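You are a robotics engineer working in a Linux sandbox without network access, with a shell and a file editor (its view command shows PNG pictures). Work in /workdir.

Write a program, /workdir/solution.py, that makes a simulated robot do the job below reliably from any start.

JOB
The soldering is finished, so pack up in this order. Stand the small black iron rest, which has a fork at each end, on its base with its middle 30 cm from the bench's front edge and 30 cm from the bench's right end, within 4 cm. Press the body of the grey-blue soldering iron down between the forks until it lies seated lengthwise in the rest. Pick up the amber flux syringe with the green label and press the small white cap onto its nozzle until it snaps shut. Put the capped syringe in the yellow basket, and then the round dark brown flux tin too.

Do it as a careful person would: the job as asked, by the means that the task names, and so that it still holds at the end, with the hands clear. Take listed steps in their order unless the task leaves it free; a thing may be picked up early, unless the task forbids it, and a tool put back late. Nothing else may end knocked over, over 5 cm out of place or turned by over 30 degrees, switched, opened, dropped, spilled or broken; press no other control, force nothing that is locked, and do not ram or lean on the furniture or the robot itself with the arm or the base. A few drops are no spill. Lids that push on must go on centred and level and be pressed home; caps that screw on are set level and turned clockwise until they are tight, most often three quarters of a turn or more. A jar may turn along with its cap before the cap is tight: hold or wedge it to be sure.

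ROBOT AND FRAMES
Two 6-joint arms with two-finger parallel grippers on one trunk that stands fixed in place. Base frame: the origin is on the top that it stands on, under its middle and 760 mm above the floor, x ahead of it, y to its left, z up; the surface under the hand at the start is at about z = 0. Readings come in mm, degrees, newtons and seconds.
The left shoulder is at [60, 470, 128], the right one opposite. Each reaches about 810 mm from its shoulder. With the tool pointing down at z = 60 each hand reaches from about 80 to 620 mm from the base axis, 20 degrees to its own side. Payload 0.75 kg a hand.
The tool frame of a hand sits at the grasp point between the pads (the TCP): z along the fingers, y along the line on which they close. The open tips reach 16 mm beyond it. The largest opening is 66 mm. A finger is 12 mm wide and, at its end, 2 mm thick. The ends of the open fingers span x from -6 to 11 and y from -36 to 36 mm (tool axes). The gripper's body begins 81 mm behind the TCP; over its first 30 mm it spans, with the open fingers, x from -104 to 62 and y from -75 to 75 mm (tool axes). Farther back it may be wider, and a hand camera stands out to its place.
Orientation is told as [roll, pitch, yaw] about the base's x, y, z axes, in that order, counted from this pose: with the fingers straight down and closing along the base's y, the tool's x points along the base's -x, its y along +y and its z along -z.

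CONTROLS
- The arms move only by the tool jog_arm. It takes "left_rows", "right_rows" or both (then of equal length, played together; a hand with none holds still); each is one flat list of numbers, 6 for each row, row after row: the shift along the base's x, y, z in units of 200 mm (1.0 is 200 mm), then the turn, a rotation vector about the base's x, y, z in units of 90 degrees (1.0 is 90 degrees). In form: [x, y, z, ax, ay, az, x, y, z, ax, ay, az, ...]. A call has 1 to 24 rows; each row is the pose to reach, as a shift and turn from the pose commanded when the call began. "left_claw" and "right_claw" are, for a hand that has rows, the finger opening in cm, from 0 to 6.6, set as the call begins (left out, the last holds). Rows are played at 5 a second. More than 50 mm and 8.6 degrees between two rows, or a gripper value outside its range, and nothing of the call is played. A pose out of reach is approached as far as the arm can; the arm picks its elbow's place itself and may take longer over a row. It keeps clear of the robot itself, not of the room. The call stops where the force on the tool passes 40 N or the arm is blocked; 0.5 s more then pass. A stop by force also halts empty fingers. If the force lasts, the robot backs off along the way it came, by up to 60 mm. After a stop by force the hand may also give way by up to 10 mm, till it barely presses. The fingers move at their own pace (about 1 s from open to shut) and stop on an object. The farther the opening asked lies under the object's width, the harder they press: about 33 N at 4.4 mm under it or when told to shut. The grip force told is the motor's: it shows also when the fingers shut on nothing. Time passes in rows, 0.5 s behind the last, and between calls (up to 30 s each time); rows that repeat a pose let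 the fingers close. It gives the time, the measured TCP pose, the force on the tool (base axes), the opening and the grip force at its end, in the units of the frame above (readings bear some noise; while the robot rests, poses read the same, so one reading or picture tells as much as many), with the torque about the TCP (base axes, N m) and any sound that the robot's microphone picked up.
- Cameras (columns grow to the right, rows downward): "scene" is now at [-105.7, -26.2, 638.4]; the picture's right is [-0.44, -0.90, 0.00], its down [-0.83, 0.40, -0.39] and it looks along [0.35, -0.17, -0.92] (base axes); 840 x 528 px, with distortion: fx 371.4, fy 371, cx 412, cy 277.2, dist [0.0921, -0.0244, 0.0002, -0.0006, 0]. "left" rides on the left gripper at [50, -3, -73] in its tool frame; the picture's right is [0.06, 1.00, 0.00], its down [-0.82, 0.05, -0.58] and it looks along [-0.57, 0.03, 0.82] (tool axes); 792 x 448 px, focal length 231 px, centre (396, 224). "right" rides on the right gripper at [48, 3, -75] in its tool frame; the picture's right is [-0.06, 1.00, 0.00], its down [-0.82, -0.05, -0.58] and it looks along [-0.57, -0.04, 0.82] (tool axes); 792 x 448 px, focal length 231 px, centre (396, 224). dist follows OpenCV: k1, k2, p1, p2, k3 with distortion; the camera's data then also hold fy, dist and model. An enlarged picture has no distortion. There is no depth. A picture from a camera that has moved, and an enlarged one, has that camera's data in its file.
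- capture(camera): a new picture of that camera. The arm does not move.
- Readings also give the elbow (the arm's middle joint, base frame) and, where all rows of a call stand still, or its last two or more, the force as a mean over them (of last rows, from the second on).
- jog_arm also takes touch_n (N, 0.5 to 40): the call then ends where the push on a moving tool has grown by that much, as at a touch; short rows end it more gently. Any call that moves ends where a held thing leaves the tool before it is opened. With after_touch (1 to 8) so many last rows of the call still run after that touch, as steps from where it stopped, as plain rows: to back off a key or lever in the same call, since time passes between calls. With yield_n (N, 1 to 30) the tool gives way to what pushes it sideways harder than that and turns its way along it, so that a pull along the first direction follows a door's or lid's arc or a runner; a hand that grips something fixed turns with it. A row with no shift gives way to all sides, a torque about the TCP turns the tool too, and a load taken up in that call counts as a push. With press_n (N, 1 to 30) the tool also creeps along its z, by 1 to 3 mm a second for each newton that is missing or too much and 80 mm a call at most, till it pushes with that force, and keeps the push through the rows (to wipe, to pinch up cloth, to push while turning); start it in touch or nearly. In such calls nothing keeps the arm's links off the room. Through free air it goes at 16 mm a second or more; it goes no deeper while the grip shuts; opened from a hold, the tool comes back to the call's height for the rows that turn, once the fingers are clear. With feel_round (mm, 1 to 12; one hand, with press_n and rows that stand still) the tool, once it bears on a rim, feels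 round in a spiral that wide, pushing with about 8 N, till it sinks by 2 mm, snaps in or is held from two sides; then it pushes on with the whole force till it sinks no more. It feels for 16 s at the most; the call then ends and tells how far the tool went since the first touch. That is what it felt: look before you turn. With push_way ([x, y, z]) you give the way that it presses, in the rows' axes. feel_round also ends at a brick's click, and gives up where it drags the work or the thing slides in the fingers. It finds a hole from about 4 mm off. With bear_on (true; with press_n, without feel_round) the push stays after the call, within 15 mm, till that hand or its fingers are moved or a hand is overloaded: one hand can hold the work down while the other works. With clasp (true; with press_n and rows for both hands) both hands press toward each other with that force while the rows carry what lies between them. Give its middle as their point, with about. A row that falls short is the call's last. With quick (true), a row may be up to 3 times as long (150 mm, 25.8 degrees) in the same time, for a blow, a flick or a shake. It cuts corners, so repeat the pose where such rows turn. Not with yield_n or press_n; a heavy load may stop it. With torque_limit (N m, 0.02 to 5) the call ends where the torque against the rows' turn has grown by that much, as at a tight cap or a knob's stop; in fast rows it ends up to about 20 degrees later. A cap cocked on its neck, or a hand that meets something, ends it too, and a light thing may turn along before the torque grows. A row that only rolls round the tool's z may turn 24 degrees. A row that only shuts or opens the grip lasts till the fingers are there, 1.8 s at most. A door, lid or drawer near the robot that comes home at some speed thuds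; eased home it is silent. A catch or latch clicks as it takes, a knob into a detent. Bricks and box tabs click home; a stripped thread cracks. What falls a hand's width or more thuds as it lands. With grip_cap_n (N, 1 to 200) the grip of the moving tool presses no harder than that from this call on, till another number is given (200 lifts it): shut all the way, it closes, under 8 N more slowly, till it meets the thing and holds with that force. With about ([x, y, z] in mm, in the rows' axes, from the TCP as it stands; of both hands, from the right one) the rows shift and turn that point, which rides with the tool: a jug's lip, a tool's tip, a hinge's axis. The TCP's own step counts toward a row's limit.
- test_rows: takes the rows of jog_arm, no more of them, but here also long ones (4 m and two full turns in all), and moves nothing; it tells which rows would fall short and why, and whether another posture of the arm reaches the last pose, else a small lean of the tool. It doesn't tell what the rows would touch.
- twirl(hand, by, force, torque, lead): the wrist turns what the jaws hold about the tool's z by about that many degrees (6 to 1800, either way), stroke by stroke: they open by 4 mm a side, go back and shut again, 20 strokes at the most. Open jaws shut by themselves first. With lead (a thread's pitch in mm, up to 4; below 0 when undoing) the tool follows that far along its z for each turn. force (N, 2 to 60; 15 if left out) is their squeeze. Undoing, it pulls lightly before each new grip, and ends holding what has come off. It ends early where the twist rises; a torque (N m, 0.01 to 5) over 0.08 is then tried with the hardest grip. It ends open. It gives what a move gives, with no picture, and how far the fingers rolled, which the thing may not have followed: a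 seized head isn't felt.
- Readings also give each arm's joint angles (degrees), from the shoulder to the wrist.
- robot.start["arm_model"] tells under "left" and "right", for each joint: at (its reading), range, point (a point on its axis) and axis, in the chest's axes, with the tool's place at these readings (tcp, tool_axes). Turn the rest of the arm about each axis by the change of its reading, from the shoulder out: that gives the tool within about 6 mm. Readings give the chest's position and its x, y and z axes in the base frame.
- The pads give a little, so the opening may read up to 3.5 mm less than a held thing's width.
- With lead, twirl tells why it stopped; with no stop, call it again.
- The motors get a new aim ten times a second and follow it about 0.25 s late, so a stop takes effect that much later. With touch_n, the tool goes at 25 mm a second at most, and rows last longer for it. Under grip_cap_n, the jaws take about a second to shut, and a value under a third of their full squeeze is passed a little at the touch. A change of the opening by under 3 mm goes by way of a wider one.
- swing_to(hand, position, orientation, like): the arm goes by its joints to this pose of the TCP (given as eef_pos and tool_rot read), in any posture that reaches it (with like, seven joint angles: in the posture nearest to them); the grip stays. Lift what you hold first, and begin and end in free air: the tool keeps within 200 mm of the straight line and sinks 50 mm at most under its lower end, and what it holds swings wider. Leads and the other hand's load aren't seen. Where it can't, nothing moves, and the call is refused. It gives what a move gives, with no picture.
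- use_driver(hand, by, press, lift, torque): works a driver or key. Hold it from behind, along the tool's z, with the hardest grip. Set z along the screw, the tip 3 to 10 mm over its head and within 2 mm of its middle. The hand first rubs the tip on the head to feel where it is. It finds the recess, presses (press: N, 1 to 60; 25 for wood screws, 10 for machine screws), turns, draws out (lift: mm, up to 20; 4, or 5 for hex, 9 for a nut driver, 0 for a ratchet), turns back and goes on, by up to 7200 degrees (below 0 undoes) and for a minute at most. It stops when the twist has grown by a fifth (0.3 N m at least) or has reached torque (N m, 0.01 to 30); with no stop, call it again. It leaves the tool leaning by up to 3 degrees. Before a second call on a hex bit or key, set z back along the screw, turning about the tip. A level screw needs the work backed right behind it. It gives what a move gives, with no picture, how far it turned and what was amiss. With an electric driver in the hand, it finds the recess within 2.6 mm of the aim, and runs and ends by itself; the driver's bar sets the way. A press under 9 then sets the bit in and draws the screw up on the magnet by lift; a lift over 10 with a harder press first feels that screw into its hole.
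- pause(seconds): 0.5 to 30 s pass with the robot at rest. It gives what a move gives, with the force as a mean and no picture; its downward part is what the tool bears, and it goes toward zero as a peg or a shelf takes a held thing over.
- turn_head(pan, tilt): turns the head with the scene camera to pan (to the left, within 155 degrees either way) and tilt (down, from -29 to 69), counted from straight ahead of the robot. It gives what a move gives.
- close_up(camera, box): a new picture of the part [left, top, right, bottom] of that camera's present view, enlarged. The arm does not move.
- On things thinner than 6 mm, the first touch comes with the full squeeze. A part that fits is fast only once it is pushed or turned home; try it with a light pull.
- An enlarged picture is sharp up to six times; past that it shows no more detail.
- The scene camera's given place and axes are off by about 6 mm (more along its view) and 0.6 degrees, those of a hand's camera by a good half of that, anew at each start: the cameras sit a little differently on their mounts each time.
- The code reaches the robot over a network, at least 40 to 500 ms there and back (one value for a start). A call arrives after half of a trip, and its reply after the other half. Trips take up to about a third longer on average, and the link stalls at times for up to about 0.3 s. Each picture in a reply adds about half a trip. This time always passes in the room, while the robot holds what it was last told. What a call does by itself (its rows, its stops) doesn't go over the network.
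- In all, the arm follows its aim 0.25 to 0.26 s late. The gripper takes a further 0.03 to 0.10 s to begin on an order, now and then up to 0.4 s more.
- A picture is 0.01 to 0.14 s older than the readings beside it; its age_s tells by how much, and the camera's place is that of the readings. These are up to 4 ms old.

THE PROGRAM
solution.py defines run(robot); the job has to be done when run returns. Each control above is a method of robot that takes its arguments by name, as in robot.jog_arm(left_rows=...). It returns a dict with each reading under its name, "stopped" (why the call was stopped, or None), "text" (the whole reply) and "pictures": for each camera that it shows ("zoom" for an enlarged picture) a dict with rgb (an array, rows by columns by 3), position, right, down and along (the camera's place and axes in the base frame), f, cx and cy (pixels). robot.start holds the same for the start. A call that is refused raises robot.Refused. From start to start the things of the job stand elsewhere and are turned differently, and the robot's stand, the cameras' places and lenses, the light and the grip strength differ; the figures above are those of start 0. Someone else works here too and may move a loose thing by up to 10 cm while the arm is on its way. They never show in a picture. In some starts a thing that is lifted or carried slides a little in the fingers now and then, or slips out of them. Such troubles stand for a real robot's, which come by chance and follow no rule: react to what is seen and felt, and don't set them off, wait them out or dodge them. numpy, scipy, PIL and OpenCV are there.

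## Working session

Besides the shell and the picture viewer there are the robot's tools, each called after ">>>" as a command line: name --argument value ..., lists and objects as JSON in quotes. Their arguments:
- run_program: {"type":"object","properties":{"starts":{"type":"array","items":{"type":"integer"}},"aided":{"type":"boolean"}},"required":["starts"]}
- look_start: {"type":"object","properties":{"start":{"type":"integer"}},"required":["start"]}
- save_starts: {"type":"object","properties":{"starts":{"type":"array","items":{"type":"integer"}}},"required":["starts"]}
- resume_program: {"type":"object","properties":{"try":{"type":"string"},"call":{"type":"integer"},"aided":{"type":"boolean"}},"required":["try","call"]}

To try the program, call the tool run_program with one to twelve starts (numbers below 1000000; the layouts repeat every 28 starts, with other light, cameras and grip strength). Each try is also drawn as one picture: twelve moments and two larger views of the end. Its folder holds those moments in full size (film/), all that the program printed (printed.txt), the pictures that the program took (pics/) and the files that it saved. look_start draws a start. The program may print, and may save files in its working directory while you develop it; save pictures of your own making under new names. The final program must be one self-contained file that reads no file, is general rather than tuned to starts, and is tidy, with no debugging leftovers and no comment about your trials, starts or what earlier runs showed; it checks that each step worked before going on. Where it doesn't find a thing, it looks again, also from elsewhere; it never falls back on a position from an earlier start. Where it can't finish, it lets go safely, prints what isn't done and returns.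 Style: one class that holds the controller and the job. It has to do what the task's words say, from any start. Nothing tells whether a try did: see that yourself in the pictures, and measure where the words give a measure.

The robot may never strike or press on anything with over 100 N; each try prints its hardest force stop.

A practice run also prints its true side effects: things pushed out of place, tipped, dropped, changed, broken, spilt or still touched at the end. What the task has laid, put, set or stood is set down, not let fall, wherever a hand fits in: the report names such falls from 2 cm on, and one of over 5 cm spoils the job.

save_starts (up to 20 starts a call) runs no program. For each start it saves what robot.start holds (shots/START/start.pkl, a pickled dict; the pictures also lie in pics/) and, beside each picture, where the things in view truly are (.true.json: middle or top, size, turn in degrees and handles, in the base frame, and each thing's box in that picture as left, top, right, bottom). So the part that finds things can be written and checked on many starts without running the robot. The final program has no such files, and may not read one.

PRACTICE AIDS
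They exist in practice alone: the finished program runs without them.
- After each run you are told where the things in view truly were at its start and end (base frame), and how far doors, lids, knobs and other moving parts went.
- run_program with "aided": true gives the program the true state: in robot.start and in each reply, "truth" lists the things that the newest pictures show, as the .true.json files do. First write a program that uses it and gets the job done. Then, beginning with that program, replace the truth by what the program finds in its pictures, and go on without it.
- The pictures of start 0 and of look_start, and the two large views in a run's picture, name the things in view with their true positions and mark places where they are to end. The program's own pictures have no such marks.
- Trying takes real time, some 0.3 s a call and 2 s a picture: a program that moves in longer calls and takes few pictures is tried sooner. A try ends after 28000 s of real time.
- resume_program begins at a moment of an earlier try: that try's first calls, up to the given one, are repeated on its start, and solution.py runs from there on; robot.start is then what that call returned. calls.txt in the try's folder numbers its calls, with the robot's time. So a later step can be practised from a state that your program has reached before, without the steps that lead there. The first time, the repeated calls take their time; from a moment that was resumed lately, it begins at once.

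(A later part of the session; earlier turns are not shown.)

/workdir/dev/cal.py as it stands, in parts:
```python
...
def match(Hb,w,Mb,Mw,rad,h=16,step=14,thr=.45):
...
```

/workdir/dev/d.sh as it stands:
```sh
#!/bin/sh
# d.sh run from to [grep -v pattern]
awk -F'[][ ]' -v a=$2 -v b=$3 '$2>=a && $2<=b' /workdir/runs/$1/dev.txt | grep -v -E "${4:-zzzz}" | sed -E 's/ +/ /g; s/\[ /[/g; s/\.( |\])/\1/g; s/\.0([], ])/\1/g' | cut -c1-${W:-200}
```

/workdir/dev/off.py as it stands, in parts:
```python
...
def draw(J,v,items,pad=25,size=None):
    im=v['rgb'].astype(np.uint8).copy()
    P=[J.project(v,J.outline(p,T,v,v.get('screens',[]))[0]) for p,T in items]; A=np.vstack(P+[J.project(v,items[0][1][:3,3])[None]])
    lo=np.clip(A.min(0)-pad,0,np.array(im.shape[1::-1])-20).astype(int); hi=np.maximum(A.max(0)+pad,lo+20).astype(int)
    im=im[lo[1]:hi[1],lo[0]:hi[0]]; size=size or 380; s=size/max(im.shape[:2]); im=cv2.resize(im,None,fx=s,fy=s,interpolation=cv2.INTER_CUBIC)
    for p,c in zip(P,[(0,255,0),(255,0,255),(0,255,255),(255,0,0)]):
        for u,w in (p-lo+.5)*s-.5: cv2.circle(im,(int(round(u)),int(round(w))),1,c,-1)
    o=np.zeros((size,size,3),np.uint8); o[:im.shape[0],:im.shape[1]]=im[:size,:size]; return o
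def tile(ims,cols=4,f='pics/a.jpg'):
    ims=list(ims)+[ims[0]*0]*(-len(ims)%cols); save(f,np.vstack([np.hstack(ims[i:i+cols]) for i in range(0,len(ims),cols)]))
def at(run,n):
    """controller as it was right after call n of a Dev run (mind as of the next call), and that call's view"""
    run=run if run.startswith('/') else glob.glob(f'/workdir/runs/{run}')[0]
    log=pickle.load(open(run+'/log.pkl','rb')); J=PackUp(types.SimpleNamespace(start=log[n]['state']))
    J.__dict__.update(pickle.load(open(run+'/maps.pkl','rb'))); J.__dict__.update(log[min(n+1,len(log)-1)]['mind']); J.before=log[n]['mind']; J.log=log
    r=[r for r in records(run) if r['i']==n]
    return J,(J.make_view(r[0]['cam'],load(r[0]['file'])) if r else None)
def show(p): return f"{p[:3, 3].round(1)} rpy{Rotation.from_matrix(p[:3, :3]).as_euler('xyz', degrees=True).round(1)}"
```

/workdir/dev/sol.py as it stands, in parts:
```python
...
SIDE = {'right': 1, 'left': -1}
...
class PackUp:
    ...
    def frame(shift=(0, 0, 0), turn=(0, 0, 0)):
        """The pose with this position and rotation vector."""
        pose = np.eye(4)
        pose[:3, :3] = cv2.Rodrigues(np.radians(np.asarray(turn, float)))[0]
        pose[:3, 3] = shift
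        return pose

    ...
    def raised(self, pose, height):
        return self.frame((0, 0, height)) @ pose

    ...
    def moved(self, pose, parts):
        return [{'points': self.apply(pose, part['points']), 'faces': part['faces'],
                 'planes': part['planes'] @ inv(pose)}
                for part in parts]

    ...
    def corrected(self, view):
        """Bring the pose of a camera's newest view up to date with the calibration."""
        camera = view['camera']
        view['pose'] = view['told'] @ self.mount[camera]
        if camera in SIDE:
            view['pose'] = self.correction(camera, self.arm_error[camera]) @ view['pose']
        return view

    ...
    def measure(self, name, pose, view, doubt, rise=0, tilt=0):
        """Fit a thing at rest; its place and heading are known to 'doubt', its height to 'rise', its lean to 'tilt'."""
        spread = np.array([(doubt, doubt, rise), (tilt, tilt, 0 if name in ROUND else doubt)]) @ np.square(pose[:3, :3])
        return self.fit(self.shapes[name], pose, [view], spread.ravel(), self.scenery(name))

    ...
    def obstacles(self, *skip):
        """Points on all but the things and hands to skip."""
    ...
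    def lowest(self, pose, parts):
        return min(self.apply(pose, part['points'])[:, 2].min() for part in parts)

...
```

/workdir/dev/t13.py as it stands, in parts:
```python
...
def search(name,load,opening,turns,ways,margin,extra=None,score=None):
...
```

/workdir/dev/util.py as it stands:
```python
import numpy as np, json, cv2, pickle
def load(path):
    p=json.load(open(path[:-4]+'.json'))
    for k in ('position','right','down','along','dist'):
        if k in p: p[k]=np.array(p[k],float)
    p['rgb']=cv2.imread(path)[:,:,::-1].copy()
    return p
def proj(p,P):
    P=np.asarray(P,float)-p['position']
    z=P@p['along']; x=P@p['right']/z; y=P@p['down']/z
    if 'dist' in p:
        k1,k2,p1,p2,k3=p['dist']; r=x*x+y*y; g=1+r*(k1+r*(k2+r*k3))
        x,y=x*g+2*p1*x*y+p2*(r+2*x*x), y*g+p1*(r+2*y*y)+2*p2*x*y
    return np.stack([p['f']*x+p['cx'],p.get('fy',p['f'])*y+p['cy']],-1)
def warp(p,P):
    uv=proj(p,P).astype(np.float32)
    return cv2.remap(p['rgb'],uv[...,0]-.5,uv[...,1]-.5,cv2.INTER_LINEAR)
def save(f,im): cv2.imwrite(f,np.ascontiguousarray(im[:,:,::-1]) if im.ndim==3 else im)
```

```bash
cd /workdir && cat > dev/t92.py <<'E'
from off import *
import re as RE
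for f in sorted(glob.glob('runs/02[4-9]_start*/dev.txt')+glob.glob('runs/03[1-4]_start*/dev.txt')):
    for l in open(f):
        m=RE.match(r'\[(\d+) t\d+\] +fit place (iron|syringe|rest|tin)(\S*) q \((\d\d+),',l)
        if not m: continue
        run,n,name=f.split('/')[1],int(m[1]),m[2]
        try:
            J,v=at(run,n)
            for k,r in J.before.get('rolls',{}).items(): J.shapes[k]=J.moved(J.frame(turn=(r,0,0)),J.shapes[k])
            J.corrected(v); after=J.places[name]; p=J.places[name]=J.before['places'][name]
            gap=J.gap(p,J.shapes[name],J.obstacles(name,*SIDE))
            a,q=J.measure(name,p,v,3,1,.3)
            t=p@J.frame(turn=(90,0,0)); t=J.raised(t,-J.lowest(t,J.shapes[name]))
            b,qb=J.measure(name,t,v,3,1,.3)
            t=J.raised(p,-J.lowest(p,J.shapes[name])); c,qc=J.measure(name,t,v,3)
            t=p@J.frame(turn=(90,0,0)); t=J.raised(t,-J.lowest(t,J.shapes[name])); d,qd=J.measure(name,t,v,3)
            print(run[:3],run[9:],n,name,J.before.get('rolls',{}).get(name),'->',m[3],f'gap {gap:.0f} z0 {p[2,3]:.0f} flat {q:.2f} z{a[2,3]:.0f} side {qb:.2f} z{b[2,3]:.0f} | {qc:.2f} {qd:.2f} |',RE.search(r'q (\(.*?\))',l)[1],f'z{after[2,3]:.0f} tilt {np.degrees(np.arccos(after[2,2])):.0f}',RE.sub(' +',' ',l.strip().split('err')[1]) if 'err' in l else '')
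        except Exception as e: print(run,n,name,repr(e)[:50])
E
python dev/t92.py
```

```text
024 29 91 iron None ->  gap -8 z0 8 flat 0.46 z8 side 0.59 z9 | 0.46 0.58 | (79, 0.47, 0.79, 0.79) z27 tilt 1  [ 0.1 0.8 -0.6] tilt 90
024 29 147 iron None ->  gap -8 z0 8 flat 0.55 z8 side 0.49 z10 | 0.55 0.48 | (79, 0.47, 0.82, 0.82) z30 tilt 29  [-0.2 0.6 -0.7] tilt 146
024 31 36 rest None ->  gap 30 z0 0 flat 0.10 z-0 side 0.11 z22 | 0.10 0.12 | (43, 0.1, 0.43, 0.42) z0 tilt 0  [-35. -47.4 0. ] tilt 0
024 31 110 iron None ->  gap -4 z0 8 flat 0.57 z10 side 0.80 z11 | 0.53 0.77 | (79, 0.57, 0.87, 0.87) z12 tilt 7  [-0.3 0.7 -1.3] tilt 90
024 34 87 iron None ->  gap -8 z0 8 flat 0.32 z10 side 0.37 z10 | 0.33 0.38 | (79, 0.32, 0.76, 0.76) z26 tilt 1  [ 2.8 -0.5 -1.1] tilt 0
024 34 141 iron None ->  gap -8 z0 8 flat 0.35 z6 side 0.50 z10 | 0.33 0.50 | (79, 0.36, 0.82, 0.82) z26 tilt 2  [ 2.3 -0.8 -0.9] tilt 0
024 34 195 iron None ->  gap -8 z0 8 flat 0.53 z10 side 0.74 z9 | 0.51 0.74 | (79, 0.53, 0.74, 0.74) z31 tilt 44  [ 1.1 -1.7 0.5] tilt 42
024 34 221 iron None ->  gap -8 z0 8 flat 0.46 z8 side 0.60 z10 | 0.46 0.58 | (79, 0.59, 0.8, 0.8) z28 tilt 10  [ 2.3 -1.6 -0.8] tilt 7
024 35 90 iron None ->  gap -8 z0 8 flat 0.33 z9 side 0.31 z10 | 0.33 0.31 | (79, 0.33, 0.88, 0.88) z25 tilt 44  [ 0.7 -0.3 -0.3] tilt 45
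024 35 148 iron None ->  gap -8 z0 8 flat 0.81 z8 side 0.57 z6 | 0.79 0.46 | (79, 0.6, 0.86, 0.86) z17 tilt 12  [ 0.9 -1.7 -1.1] tilt 10
024 35 203 iron None ->  gap -8 z0 8 flat 0.52 z11 side 0.57 z10 | 0.42 0.60 | (79, 0.51, 0.85, 0.85) z31 tilt 27  [ 0.9 -1.2 -0. ] tilt 37
024 35 279 iron None ->  gap 30 z0 8 flat 0.56 z10 side 0.84 z10 | 0.51 0.84 | (79, 0.56, 0.83, 0.83) z9 tilt 3  [ 1.4 -1.5 -1. ] tilt 90
024 37 178 iron None ->  gap -8 z0 8 flat 0.24 z9 side 0.24 z11 | 0.26 0.27 | (79, 0.25, 0.87, 0.87) z26 tilt 46  [-0.5 0.8 -0.3] tilt 136
024 44 36 rest None ->  gap 30 z0 0 flat 0.58 z-0 side 0.25 z21 | 0.57 0.24 | (43, 0.59, 0.7, 0.7) z-0 tilt 0  [ 2. -1. -0.5] tilt 0
024 44 38 rest None ->  gap 30 z0 -0 flat 0.55 z-0 side 0.17 z22 | 0.54 0.16 | (43, 0.55, 0.71, 0.7) z-0 tilt 0  [ 2. -1. -0.3] tilt 0
024 44 87 iron None ->  gap 1 z0 8 flat 0.59 z7 side 0.62 z9 | 0.53 0.62 | (79, 0.59, 0.74, 0.74) z7 tilt 9  [ 3.2 -0.4 -1.9] tilt 0
024 44 172 iron None ->  gap 8 z0 8 flat 0.57 z8 side 0.83 z10 | 0.59 0.83 | (79, 0.59, 0.84, 0.83) z9 tilt 4  [ 2.1 -1.2 -0.6] tilt 90
024 44 201 iron None ->  gap -2 z0 27 flat 0.44 z27 side 0.53 z9 | 0.35 0.51 | (79, 0.36, 0.71, 0.71) z30 tilt 30  [ 2.4 0.8 -1.4] tilt 39
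024 44 213 rest None ->  gap 30 z0 0 flat 0.57 z1 side 0.63 z21 | 0.57 0.32 | (43, 0.56, 0.71, 0.71) z1 tilt 0  [ 2.1 -1.2 1. ] tilt 0
025 64 175 tin None ->  gap 30 z0 5 flat 0.16 z5 side 0.08 z26 | 0.16 0.08 | (43, 0.16, 0.51, 0.47) z5 tilt 0 
025 75 155 tin None ->  gap 30 z0 5 flat 0.09 z4 side 0.08 z26 | 0.08 0.09 | (43, 0.08, 0.46, 0.43) z5 tilt 0 
025 76 65 rest None ->  gap 23 z0 0 flat 0.71 z0 side 0.24 z22 | 0.70 0.24 | (43, 0.71, 0.71, 0.71) z0 tilt 0 
025 76 96 rest None ->  gap 22 z0 0 flat 0.71 z0 side 0.23 z22 | 0.70 0.23 | (43, 0.71, 0.72, 0.72) z0 tilt 0 
025 78 37 rest None ->  gap 30 z0 0 flat 0.08 z0 side 0.20 z22 | 0.08 0.21 | (43, 0.09, 0.45, 0.44) z0 tilt 0 
025 80 67 rest None ->  gap 30 z0 0 flat 0.68 z-0 side 0.38 z21 | 0.67 0.37 | (43, 0.68, 0.71, 0.71) z-0 tilt 1 
025 80 296 tin None ->  gap 30 z0 5 flat 0.76 z4 side 0.29 z26 | 0.71 0.29 | (43, 0.75, 0.79, 0.79) z5 tilt 4 
025 81 184 tin None ->  gap 30 z0 5 flat 0.82 z2 side 0.28 z26 | 0.67 0.27 | (43, 0.82, 0.83, 0.83) z5 tilt 5 
027 28 137 syringe None ->  gap 30 z0 9 flat 0.64 z8 side 0.65 z9 | 0.61 0.52 | (79, 0.65, 0.71, 0.71) z8 tilt 8  [-0.3 1.7 -1.1] tilt 90
027 28 171 syringe None ->  gap 30 z0 9 flat 0.66 z8 side 0.65 z9 | 0.63 0.52 | (79, 0.67, 0.72, 0.72) z8 tilt 3  [-0.4 1.6 -1. ] tilt 90
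027 30 40 rest None ->  gap 30 z0 0 flat 0.08 z-0 side 0.07 z22 | 0.08 0.07 | (43, 0.08, 0.37, 0.37) z0 tilt 0  [-76.8 -52.8 0. ] tilt 0
027 30 251 syringe None ->  gap 30 z0 9 flat 0.72 z8 side 0.74 z8 | 0.70 0.56 | (79, 0.72, 0.77, 0.77) z7 tilt 4  [-0.8 0.8 -2. ] tilt 90
027 30 307 syringe None ->  gap 30 z0 9 flat 0.68 z7 side 0.69 z8 | 0.57 0.57 | (79, 0.7, 0.7, 0.69) z10 tilt 5  [-0.9 0.5 0.2] tilt 93
027 30 375 syringe None ->  gap 27 z0 9 flat 0.64 z7 side 0.66 z8 | 0.60 0.49 | (79, 0.65, 0.68, 0.67) z8 tilt 2  [-1.3 1. -1.1] tilt 90
027 30 440 tin None ->  gap 30 z0 5 flat 0.77 z4 side 0.35 z26 | 0.73 0.36 | (43, 0.77, 0.89, 0.89) z3 tilt 8  [-0.8 1.7 -1.9] tilt 0
027 30 475 tin None ->  gap 30 z0 5 flat 0.77 z3 side 0.35 z26 | 0.75 0.35 | (43, 0.77, 0.86, 0.86) z4 tilt 8  [-1.4 1.5 -1.3] tilt 0
027 36 69 rest None ->  gap 30 z0 0 flat 0.68 z0 side 0.28 z23 | 0.67 0.27 | (43, 0.68, 0.73, 0.72) z0 tilt 0  [ 0.4 -1.4 0.1] tilt 0
027 36 263 syringe None ->  gap 29 z0 9 flat 0.69 z8 side 0.73 z8 | 0.66 0.52 | (79, 0.7, 0.72, 0.72) z7 tilt 5  [-0.3 -1. -1.6] tilt 90
027 36 321 syringe None ->  gap 30 z0 9 flat 0.65 z8 side 0.65 z9 | 0.65 0.53 | (79, 0.66, 0.71, 0.71) z9 tilt 18  [-0.5 -1.6 -0.4] tilt 90
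027 36 442 syringe None ->  gap 21 z0 9 flat 0.69 z9 side 0.72 z9 | 0.68 0.62 | (79, 0.69, 0.75, 0.75) z7 tilt 7  [-0.6 -2.4 -2. ] tilt 90
027 36 517 syringe None ->  gap 30 z0 9 flat 0.67 z8 side 0.70 z8 | 0.67 0.52 | (79, 0.67, 0.73, 0.73) z7 tilt 2  [-0.2 -1.7 -1.8] tilt 90
027 43 223 syringe None ->  gap 30 z0 9 flat 0.69 z8 side 0.71 z8 | 0.65 0.50 | (79, 0.68, 0.73, 0.73) z7 tilt 1  [ 1.1 1.1 -2.2] tilt 90
027 43 296 syringe None ->  gap 30 z0 9 flat 0.78 z7 side 0.75 z8 | 0.69 0.58 | (79, 0.78, 0.79, 0.79) z7 tilt 33  [ 0.4 0.5 -1.9] tilt 90
027 43 363 tin None ->  gap 30 z0 5 flat 0.05 z5 side 0.05 z26 | 0.05 0.05 | (43, 0.05, 0.53, 0.47) z5 tilt 0  [-39.5 61.6 0. ] tilt 0
027 43 422 tin None ->  gap 30 z0 5 flat 0.78 z7 side 0.35 z26 | 0.74 0.34 | (43, 0.78, 0.84, 0.84) z1 tilt 4  [ 2.1 1.1 -4.2] tilt 0
027 43 460 tin None ->  gap 30 z0 5 flat 0.74 z4 side 0.40 z26 | 0.74 0.40 | (43, 0.74, 0.82, 0.82) z5 tilt 5  [ 2.2 0.5 -0.2] tilt 0
027 47 39 rest None ->  gap 30 z0 0 flat 0.13 z-1 side 0.13 z22 | 0.13 0.13 | (43, 0.13, 0.46, 0.46) z0 tilt 0  [50.5 47.3 0. ] tilt 0
027 50 210 syringe None ->  gap 26 z0 9 flat 0.73 z8 side 0.72 z9 | 0.70 0.55 | (79, 0.73, 0.75, 0.75) z8 tilt 7  [ 1.7 0.2 -2. ] tilt 91
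027 50 774 syringe None ->  gap 25 z0 9 flat 0.65 z7 side 0.67 z7 | 0.60 0.44 | (79, 0.66, 0.69, 0.68) z6 tilt 22  [ 1.2 0.5 -2.9] tilt 90
027 52 334 syringe None ->  gap 30 z0 9 flat 0.64 z8 side 0.62 z8 | 0.63 0.49 | (79, 0.64, 0.64, 0.64) z8 tilt 3  [ 0.2 1.4 -1.3] tilt 90
027 55 209 syringe None ->  gap 29 z0 9 flat 0.61 z9 side 0.56 z10 | 0.61 0.48 | (79, 0.61, 0.69, 0.69) z9 tilt 25  [-1. -0.2 0.4] tilt 90
027 55 286 syringe None ->  gap 30 z0 9 flat 0.55 z7 side 0.57 z11 | 0.50 0.56 | (79, 0.59, 0.7, 0.7) z9 tilt 2  [-1. -0.4 -0.9] tilt 93
027 55 355 tin None ->  gap 30 z0 5 flat 0.78 z6 side 0.27 z26 | 0.77 0.27 | (43, 0.78, 0.83, 0.82) z4 tilt 5  [-0.3 0. -0.6] tilt 0
027 55 388 tin None ->  gap 30 z0 5 flat 0.79 z4 side 0.34 z26 | 0.77 0.33 | (43, 0.79, 0.79, 0.78) z2 tilt 4  [-2.2 -0.6 -2.6] tilt 0
028 28 289 syringe 0 ->  gap 30 z0 43 flat 0.66 z42 side 0.69 z42 | 0.65 0.61 | (79, 0.67, 0.69, 0.69) z43 tilt 91  [-0.8 -0.2 0.1] tilt 0
028 33 71 rest 0 ->  gap 30 z0 0 flat 0.72 z-0 side 0.34 z22 | 0.72 0.33 | (43, 0.72, 0.73, 0.73) z0 tilt 1  [-0.1 -1.4 0.2] tilt 0
028 33 375 syringe 0 ->  gap 29 z0 43 flat 0.69 z41 side 0.70 z41 | 0.59 0.59 | (79, 0.7, 0.7, 0.6) z41 tilt 90  [-1.9 -4. -1.7] tilt 0
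028 36 40 rest 0 ->  gap 13 z0 0 flat 0.28 z0 side 0.13 z22 | 0.28 0.13 | (43, 0.28, 0.46, 0.46) z0 tilt 0  [-33.7 -45.2 0. ] tilt 0
028 36 90 rest 0 ->  gap 30 z0 0 flat 0.72 z-0 side 0.39 z21 | 0.72 0.35 | (43, 0.72, 0.73, 0.73) z0 tilt 1  [-0.7 -0.3 0.2] tilt 0
028 36 122 rest 0 ->  gap 25 z0 0 flat 0.70 z0 side 0.30 z22 | 0.68 0.30 | (43, 0.7, 0.71, 0.71) z0 tilt 1  [-0.6 -1.3 0.1] tilt 0
028 36 642 syringe 0 ->  gap 30 z0 43 flat 0.59 z43 side 0.59 z42 | 0.58 0.55 | (79, 0.61, 0.67, 0.65) z44 tilt 91  [-0.8 -2.1 1. ] tilt 0
028 39 301 syringe 0 ->  gap 30 z0 43 flat 0.75 z42 side 0.73 z42 | 0.74 0.69 | (79, 0.75, 0.77, 0.76) z43 tilt 90  [-0.4 -1.2 -0.2] tilt 0
028 39 527 syringe 0 ->  gap 10 z0 9 flat 0.03 z9 side 0.17 z13 | 0.16 0.17 | (79, 0.15, 0.39, 0.39) z9 tilt 0  [-64.8 14.6 0.3] tilt 90
028 47 322 syringe 0 ->  gap 30 z0 43 flat 0.80 z42 side 0.80 z42 | 0.71 0.71 | (79, 0.81, 0.81, 0.79) z42 tilt 91  [-2.3 0.5 -0.6] tilt 0
028 50 40 rest 0 ->  gap 30 z0 0 flat 0.02 z-0 side 0.04 z22 | 0.02 0.03 | (43, 0.03, 0.43, 0.43) z0 tilt 0  [ -1.2 -67.9 0. ] tilt 0
029 86 39 rest 0 ->  gap 30 z0 0 flat 0.10 z0 side 0.14 z21 | 0.10 0.14 | (43, 0.1, 0.38, 0.37) z0 tilt 0 
029 87 158 tin 0 ->  gap 30 z0 5 flat 0.08 z5 side 0.11 z26 | 0.08 0.11 | (43, 0.08, 0.49, 0.48) z5 tilt 0 
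029 88 136 syringe 0 -> 90 gap 30 z0 9 flat 0.61 z8 side 0.63 z8 | 0.61 0.49 | (79, 0.61, 0.68, 0.67) z7 tilt 4 
029 89 39 rest 0 ->  gap 30 z0 0 flat 0.21 z-0 side 0.40 z22 | 0.21 0.40 | (43, 0.21, 0.44, 0.44) z0 tilt 0 
029 89 93 rest 0 ->  gap 3 z0 0 flat 0.72 z0 side 0.19 z21 | 0.68 0.17 | (43, 0.72, 0.74, 0.74) z-0 tilt 1 
029 89 149 iron 0 -> 90 gap 9 z0 8 flat 0.88 z8 side 0.76 z10 | 0.87 0.75 | (79, 0.88, 0.88, 0.87) z11 tilt 8 
029 91 39 rest 0 ->  gap 30 z0 0 flat 0.14 z0 side 0.23 z22 | 0.13 0.23 | (43, 0.14, 0.47, 0.47) z0 tilt 0 
029 92 70 rest 0 ->  gap 14 z0 0 flat 0.71 z-0 side 0.29 z23 | 0.70 0.28 | (43, 0.71, 0.73, 0.72) z0 tilt 0 
029 92 145 iron 0 ->  gap 30 z0 8 flat 0.84 z7 side 0.73 z7 | 0.72 0.64 | (79, 0.84, 0.84, 0.84) z6 tilt 1 
031 100 274 syringe 0 -> 90 gap 24 z0 9 flat 0.65 z7 side 0.66 z8 | 0.63 0.49 | (79, 0.65, 0.69, 0.68) z8 tilt 6 
031 100 420 syringe 90 -> 90 gap 30 z0 9 flat 0.65 z7 side 0.65 z8 | 0.53 0.65 | (79, 0.66, 0.68, 0.68) z9 tilt 30 
031 100 454 syringe 90 ->  gap 30 z0 9 flat 0.67 z7 side 0.64 z9 | 0.52 0.63 | (79, 0.67, 0.7, 0.7) z10 tilt 17 
031 101 571 syringe 0 -> 90 gap 19 z0 9 flat 0.70 z7 side 0.59 z10 | 0.65 0.55 | (79, 0.72, 0.75, 0.75) z7 tilt 31 
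031 101 610 syringe 90 -> 90 gap 30 z0 9 flat 0.77 z8 side 0.76 z8 | 0.62 0.71 | (79, 0.75, 0.81, 0.81) z8 tilt 29 
031 101 651 syringe 90 -> 90 gap 30 z0 10 flat 0.71 z8 side 0.72 z8 | 0.62 0.66 | (79, 0.71, 0.79, 0.79) z7 tilt 26 
031 102 62 iron 0 ->  gap 30 z0 8 flat 0.04 z9 side 0.04 z10 | 0.04 0.04 | (79, 0.04, 0.53, 0.47) z8 tilt 0 
031 103 103 iron 0 ->  gap 30 z0 7 flat 0.29 z7 side 0.29 z10 | 0.29 0.30 | (79, 0.3, 0.53, 0.53) z7 tilt 0 
031 105 140 syringe 0 ->  gap 30 z0 9 flat 0.66 z6 side 0.65 z7 | 0.60 0.49 | (79, 0.66, 0.68, 0.68) z10 tilt 30 
031 105 169 syringe 0 ->  gap 30 z0 9 flat 0.64 z7 side 0.62 z8 | 0.56 0.48 | (79, 0.63, 0.68, 0.68) z10 tilt 22 
031 105 249 syringe 0 -> 90 gap 30 z0 9 flat 0.69 z8 side 0.71 z8 | 0.69 0.53 | (79, 0.69, 0.73, 0.73) z7 tilt 25 
031 105 740 syringe 90 -> 90 gap 30 z0 9 flat 0.67 z7 side 0.66 z7 | 0.51 0.61 | (79, 0.68, 0.68, 0.67) z9 tilt 3 
031 107 179 syringe 0 ->  gap 30 z0 43 flat 0.65 z42 side 0.64 z42 | 0.62 0.63 | (79, 0.61, 0.71, 0.7) z44 tilt 91 
031 107 371 syringe 0 -> 90 gap 24 z0 9 flat 0.69 z8 side 0.71 z8 | 0.67 0.53 | (79, 0.68, 0.7, 0.7) z7 tilt 2 
031 97 40 rest 0 ->  gap 30 z0 0 flat 0.13 z-0 side 0.13 z22 | 0.13 0.13 | (43, 0.14, 0.45, 0.44) z0 tilt 0 
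031 98 165 syringe 0 -> 90 gap 30 z0 9 flat 0.65 z8 side 0.69 z8 | 0.64 0.50 | (79, 0.64, 0.73, 0.73) z7 tilt 5 
031 98 369 syringe 90 -> 90 gap 30 z0 9 flat 0.77 z8 side 0.77 z9 | 0.59 0.74 | (79, 0.77, 0.78, 0.78) z9 tilt 3 
031 98 478 syringe 90 -> 90 gap 30 z0 9 flat 0.68 z7 side 0.67 z8 | 0.54 0.61 | (79, 0.69, 0.71, 0.71) z8 tilt 32 
031 98 506 syringe 90 ->  gap 30 z0 9 flat 0.64 z7 side 0.60 z8 | 0.48 0.55 | (79, 0.65, 0.7, 0.69) z8 tilt 33 
031 98 532 syringe 0 ->  gap 30 z0 9 flat 0.67 z8 side 0.65 z8 | 0.60 0.50 | (79, 0.66, 0.71, 0.7) z8 tilt 4 
031 99 39 rest 0 ->  gap 30 z0 0 flat 0.13 z1 side 0.20 z24 | 0.12 0.19 | (43, 0.14, 0.48, 0.48) z0 tilt 0 
032 107 68 rest 0 ->  gap 30 z0 0 flat 0.72 z0 side 0.31 z22 | 0.71 0.31 | (43, 0.72, 0.73, 0.73) z0 tilt 1 
032 107 145 iron 0 ->  gap 30 z0 8 flat 0.86 z7 side 0.72 z7 | 0.78 0.59 | (79, 0.86, 0.86, 0.72) z7 tilt 0 
034 110 71 rest 0 ->  gap 30 z0 0 flat 0.70 z1 side 0.29 z23 | 0.67 0.27 | (43, 0.7, 0.72, 0.72) z1 tilt 1 
034 110 125 iron 0 ->  gap 30 z0 8 flat 0.85 z7 side 0.63 z9 | 0.81 0.61 | (79, 0.85, 0.85, 0.84) z6 tilt 2 
034 110 269 tin 0 ->  gap 30 z0 5 flat 0.72 z6 side 0.38 z27 | 0.70 0.37 | (43, 0.71, 0.82, 0.8) z4 tilt 11 
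034 113 160 tin 0 ->  gap 30 z0 5 flat 0.09 z5 side 0.11 z28 | 0.16 0.09 | (43, 0.15, 0.43, 0.42) z5 tilt 0 
034 116 39 rest 0 ->  gap 30 z0 0 flat 0.09 z0 side 0.07 z22 | 0.09 0.08 | (43, 0.09, 0.37, 0.36) z0 tilt 0 
034 117 39 rest 0 ->  gap 30 z0 0 flat 0.13 z-0 side 0.30 z22 | 0.13 0.30 | (43, 0.13, 0.43, 0.43) z0 tilt 0 
034 117 291 syringe 0 -> 83 gap 30 z0 9 flat 0.77 z8 side 0.78 z8 | 0.75 0.58 | (31, 0.77, 0.8, 0.8) z7 tilt 0 
034 117 349 syringe 83 -> 84 gap 30 z0 9 flat 0.79 z7 side 0.75 z8 | 0.56 0.73 | (31, 0.78, 0.8, 0.8) z7 tilt 0 
034 117 431 syringe 84 -> 86 gap 30 z0 9 flat 0.79 z7 side 0.78 z8 | 0.60 0.76 | (31, 0.8, 0.81, 0.81) z7 tilt 0 
034 119 39 rest 0 ->  gap 30 z0 0 flat 0.59 z-0 side 0.21 z22 | 0.56 0.21 | (43, 0.57, 0.68, 0.67) z-1 tilt 0 
034 120 112 iron 0 -> 90 gap 30 z0 8 flat 0.82 z7 side 0.74 z7 | 0.71 0.65 | (79, 0.83, 0.83, 0.8) z13 tilt 8 
034 120 142 iron 90 -> 90 gap 21 z0 8 flat 0.81 z7 side 0.85 z7 | 0.69 0.73 | (79, 0.8, 0.84, 0.84) z12 tilt 9 
034 123 231 tin 0 ->  gap 30 z0 5 flat 0.84 z5 side 0.35 z26 | 0.83 0.34 | (43, 0.84, 0.89, 0.89) z-0 tilt 12 
034 123 270 tin 0 ->  gap 30 z0 5 flat 0.79 z5 side 0.29 z26 | 0.79 0.34 | (43, 0.78, 0.88, 0.88) z1 tilt 13 
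```

```bash
cd /workdir && W=170 dev/d.sh 034_start119 10 60 'slide|claw|travel|syringe|cap|tin|basket|yellow'; W=170 dev/d.sh 024_start44 10 40 'slide|claw|travel|syringe|cap|tin|basket|yellow'; cat > dev/t90.py <<'E'
from off import *
ims=[]
for run,ns,name in (('034_start119',(39,41),'rest'),):
    for n in ns:
        J,v=at(run,n); 
        J.corrected(v); a,q=J.measure(name,J.before['places'][name],v,3,3,.3); print(q,show(a),show(J.places[name]))
        ims.append(draw(J,v,[(J.shapes[name],J.places[name])],pad=15,size=420)); ims.append(draw(J,v,[(J.shapes[name],a)],pad=15,size=420))
tile(ims,4)
E
python dev/t90.py
```

```text
[17 t12] fit spot True rest q (9, 0.77, 0.82, 0.82) at [347 -172 0]
[19 t12] fit spot True iron q (4, 0.47, 0.75, 0.75) at [-0 -219 8]
[28 t37] register left True [-4.9 -5.2 0.8 -1.4 0.1 2.3]
[36 t56] register right True [7.4 -2.6 -1.3 -1.2 -2.1 6.3]
[39 t64] fit place rest q (43, 0.57, 0.68, 0.67) at [347 -172 -1] moved [-0.5 0.5 -0.7 0.1 -0 0.2]
[41 t81] register right False [0 0 0 0 0 0]
[41 t81] fit place rest q (0.59,) at [346 -172 -1] moved [-0.3 0 0.2 0.1 0.1 0 ]
[47 t93] register right False [0 0 0 0 0 0]
[47 t93] fit load rest q (18, 0.59, 0.6, 0.59) at [347 -174 19] moved [1.4 -0.4 0.1 -0.7 -4.1 -0.2]
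[50 t100] fit load rest q (18, 0.63, 0.64, 0.64) at [235 -222 24] moved [-0.1 0.2 0.5 0.5 2.8 -0 ]
[57 t117] fit place rest q (0.62,) at [235 -223 0] moved [-0.6 -0.1 -0.7 -0.1 -0.1 0.5]
[60 t124] fit place iron q (0.86,) at [-0 -219 7] moved [-0.2 -0 -1.6 0 -0 0 ]
[17 t10] fit spot True rest q (9, 0.74, 0.86, 0.84) at [382 -170 0] err [2.8 -1.3 0 ] tilt 0
[19 t10] fit spot True iron q (4, 0.59, 0.83, 0.83) at [25 -272 8] err [1.3 -0.1 -0.5] tilt 0
[28 t27] register left True [6.6 -1.4 1.7 -0.3 -1.3 -3.7]
[33 t39] register right True [-4.8 -2.2 4.5 1.3 3.2 4.4]
[36 t46] fit place rest q (43, 0.59, 0.7, 0.7) at [381 -170 -0] moved [-0.9 0.3 -0.5 0.1 -0.1 -0.3] err [2 -1 -0.5] tilt 0
[38 t58] fit place rest q (43, 0.55, 0.71, 0.7) at [381 -170 -0] moved [0 0 0.1 0.1 -0 0 ] err [2 -1 -0.3] tilt 0
0.5850428938865662 [ 346.5 -172.    -0.7] rpy[-0.  -0.1 83.5] [ 346.5 -172.    -0.7] rpy[-0.  -0.1 83.5]
0.5946259498596191 [ 346.1 -172.    -0.5] rpy[ 0.1 -0.2 83.4] [ 346.2 -171.9   -0.5] rpy[ 0.1 -0.2 83.5]
```

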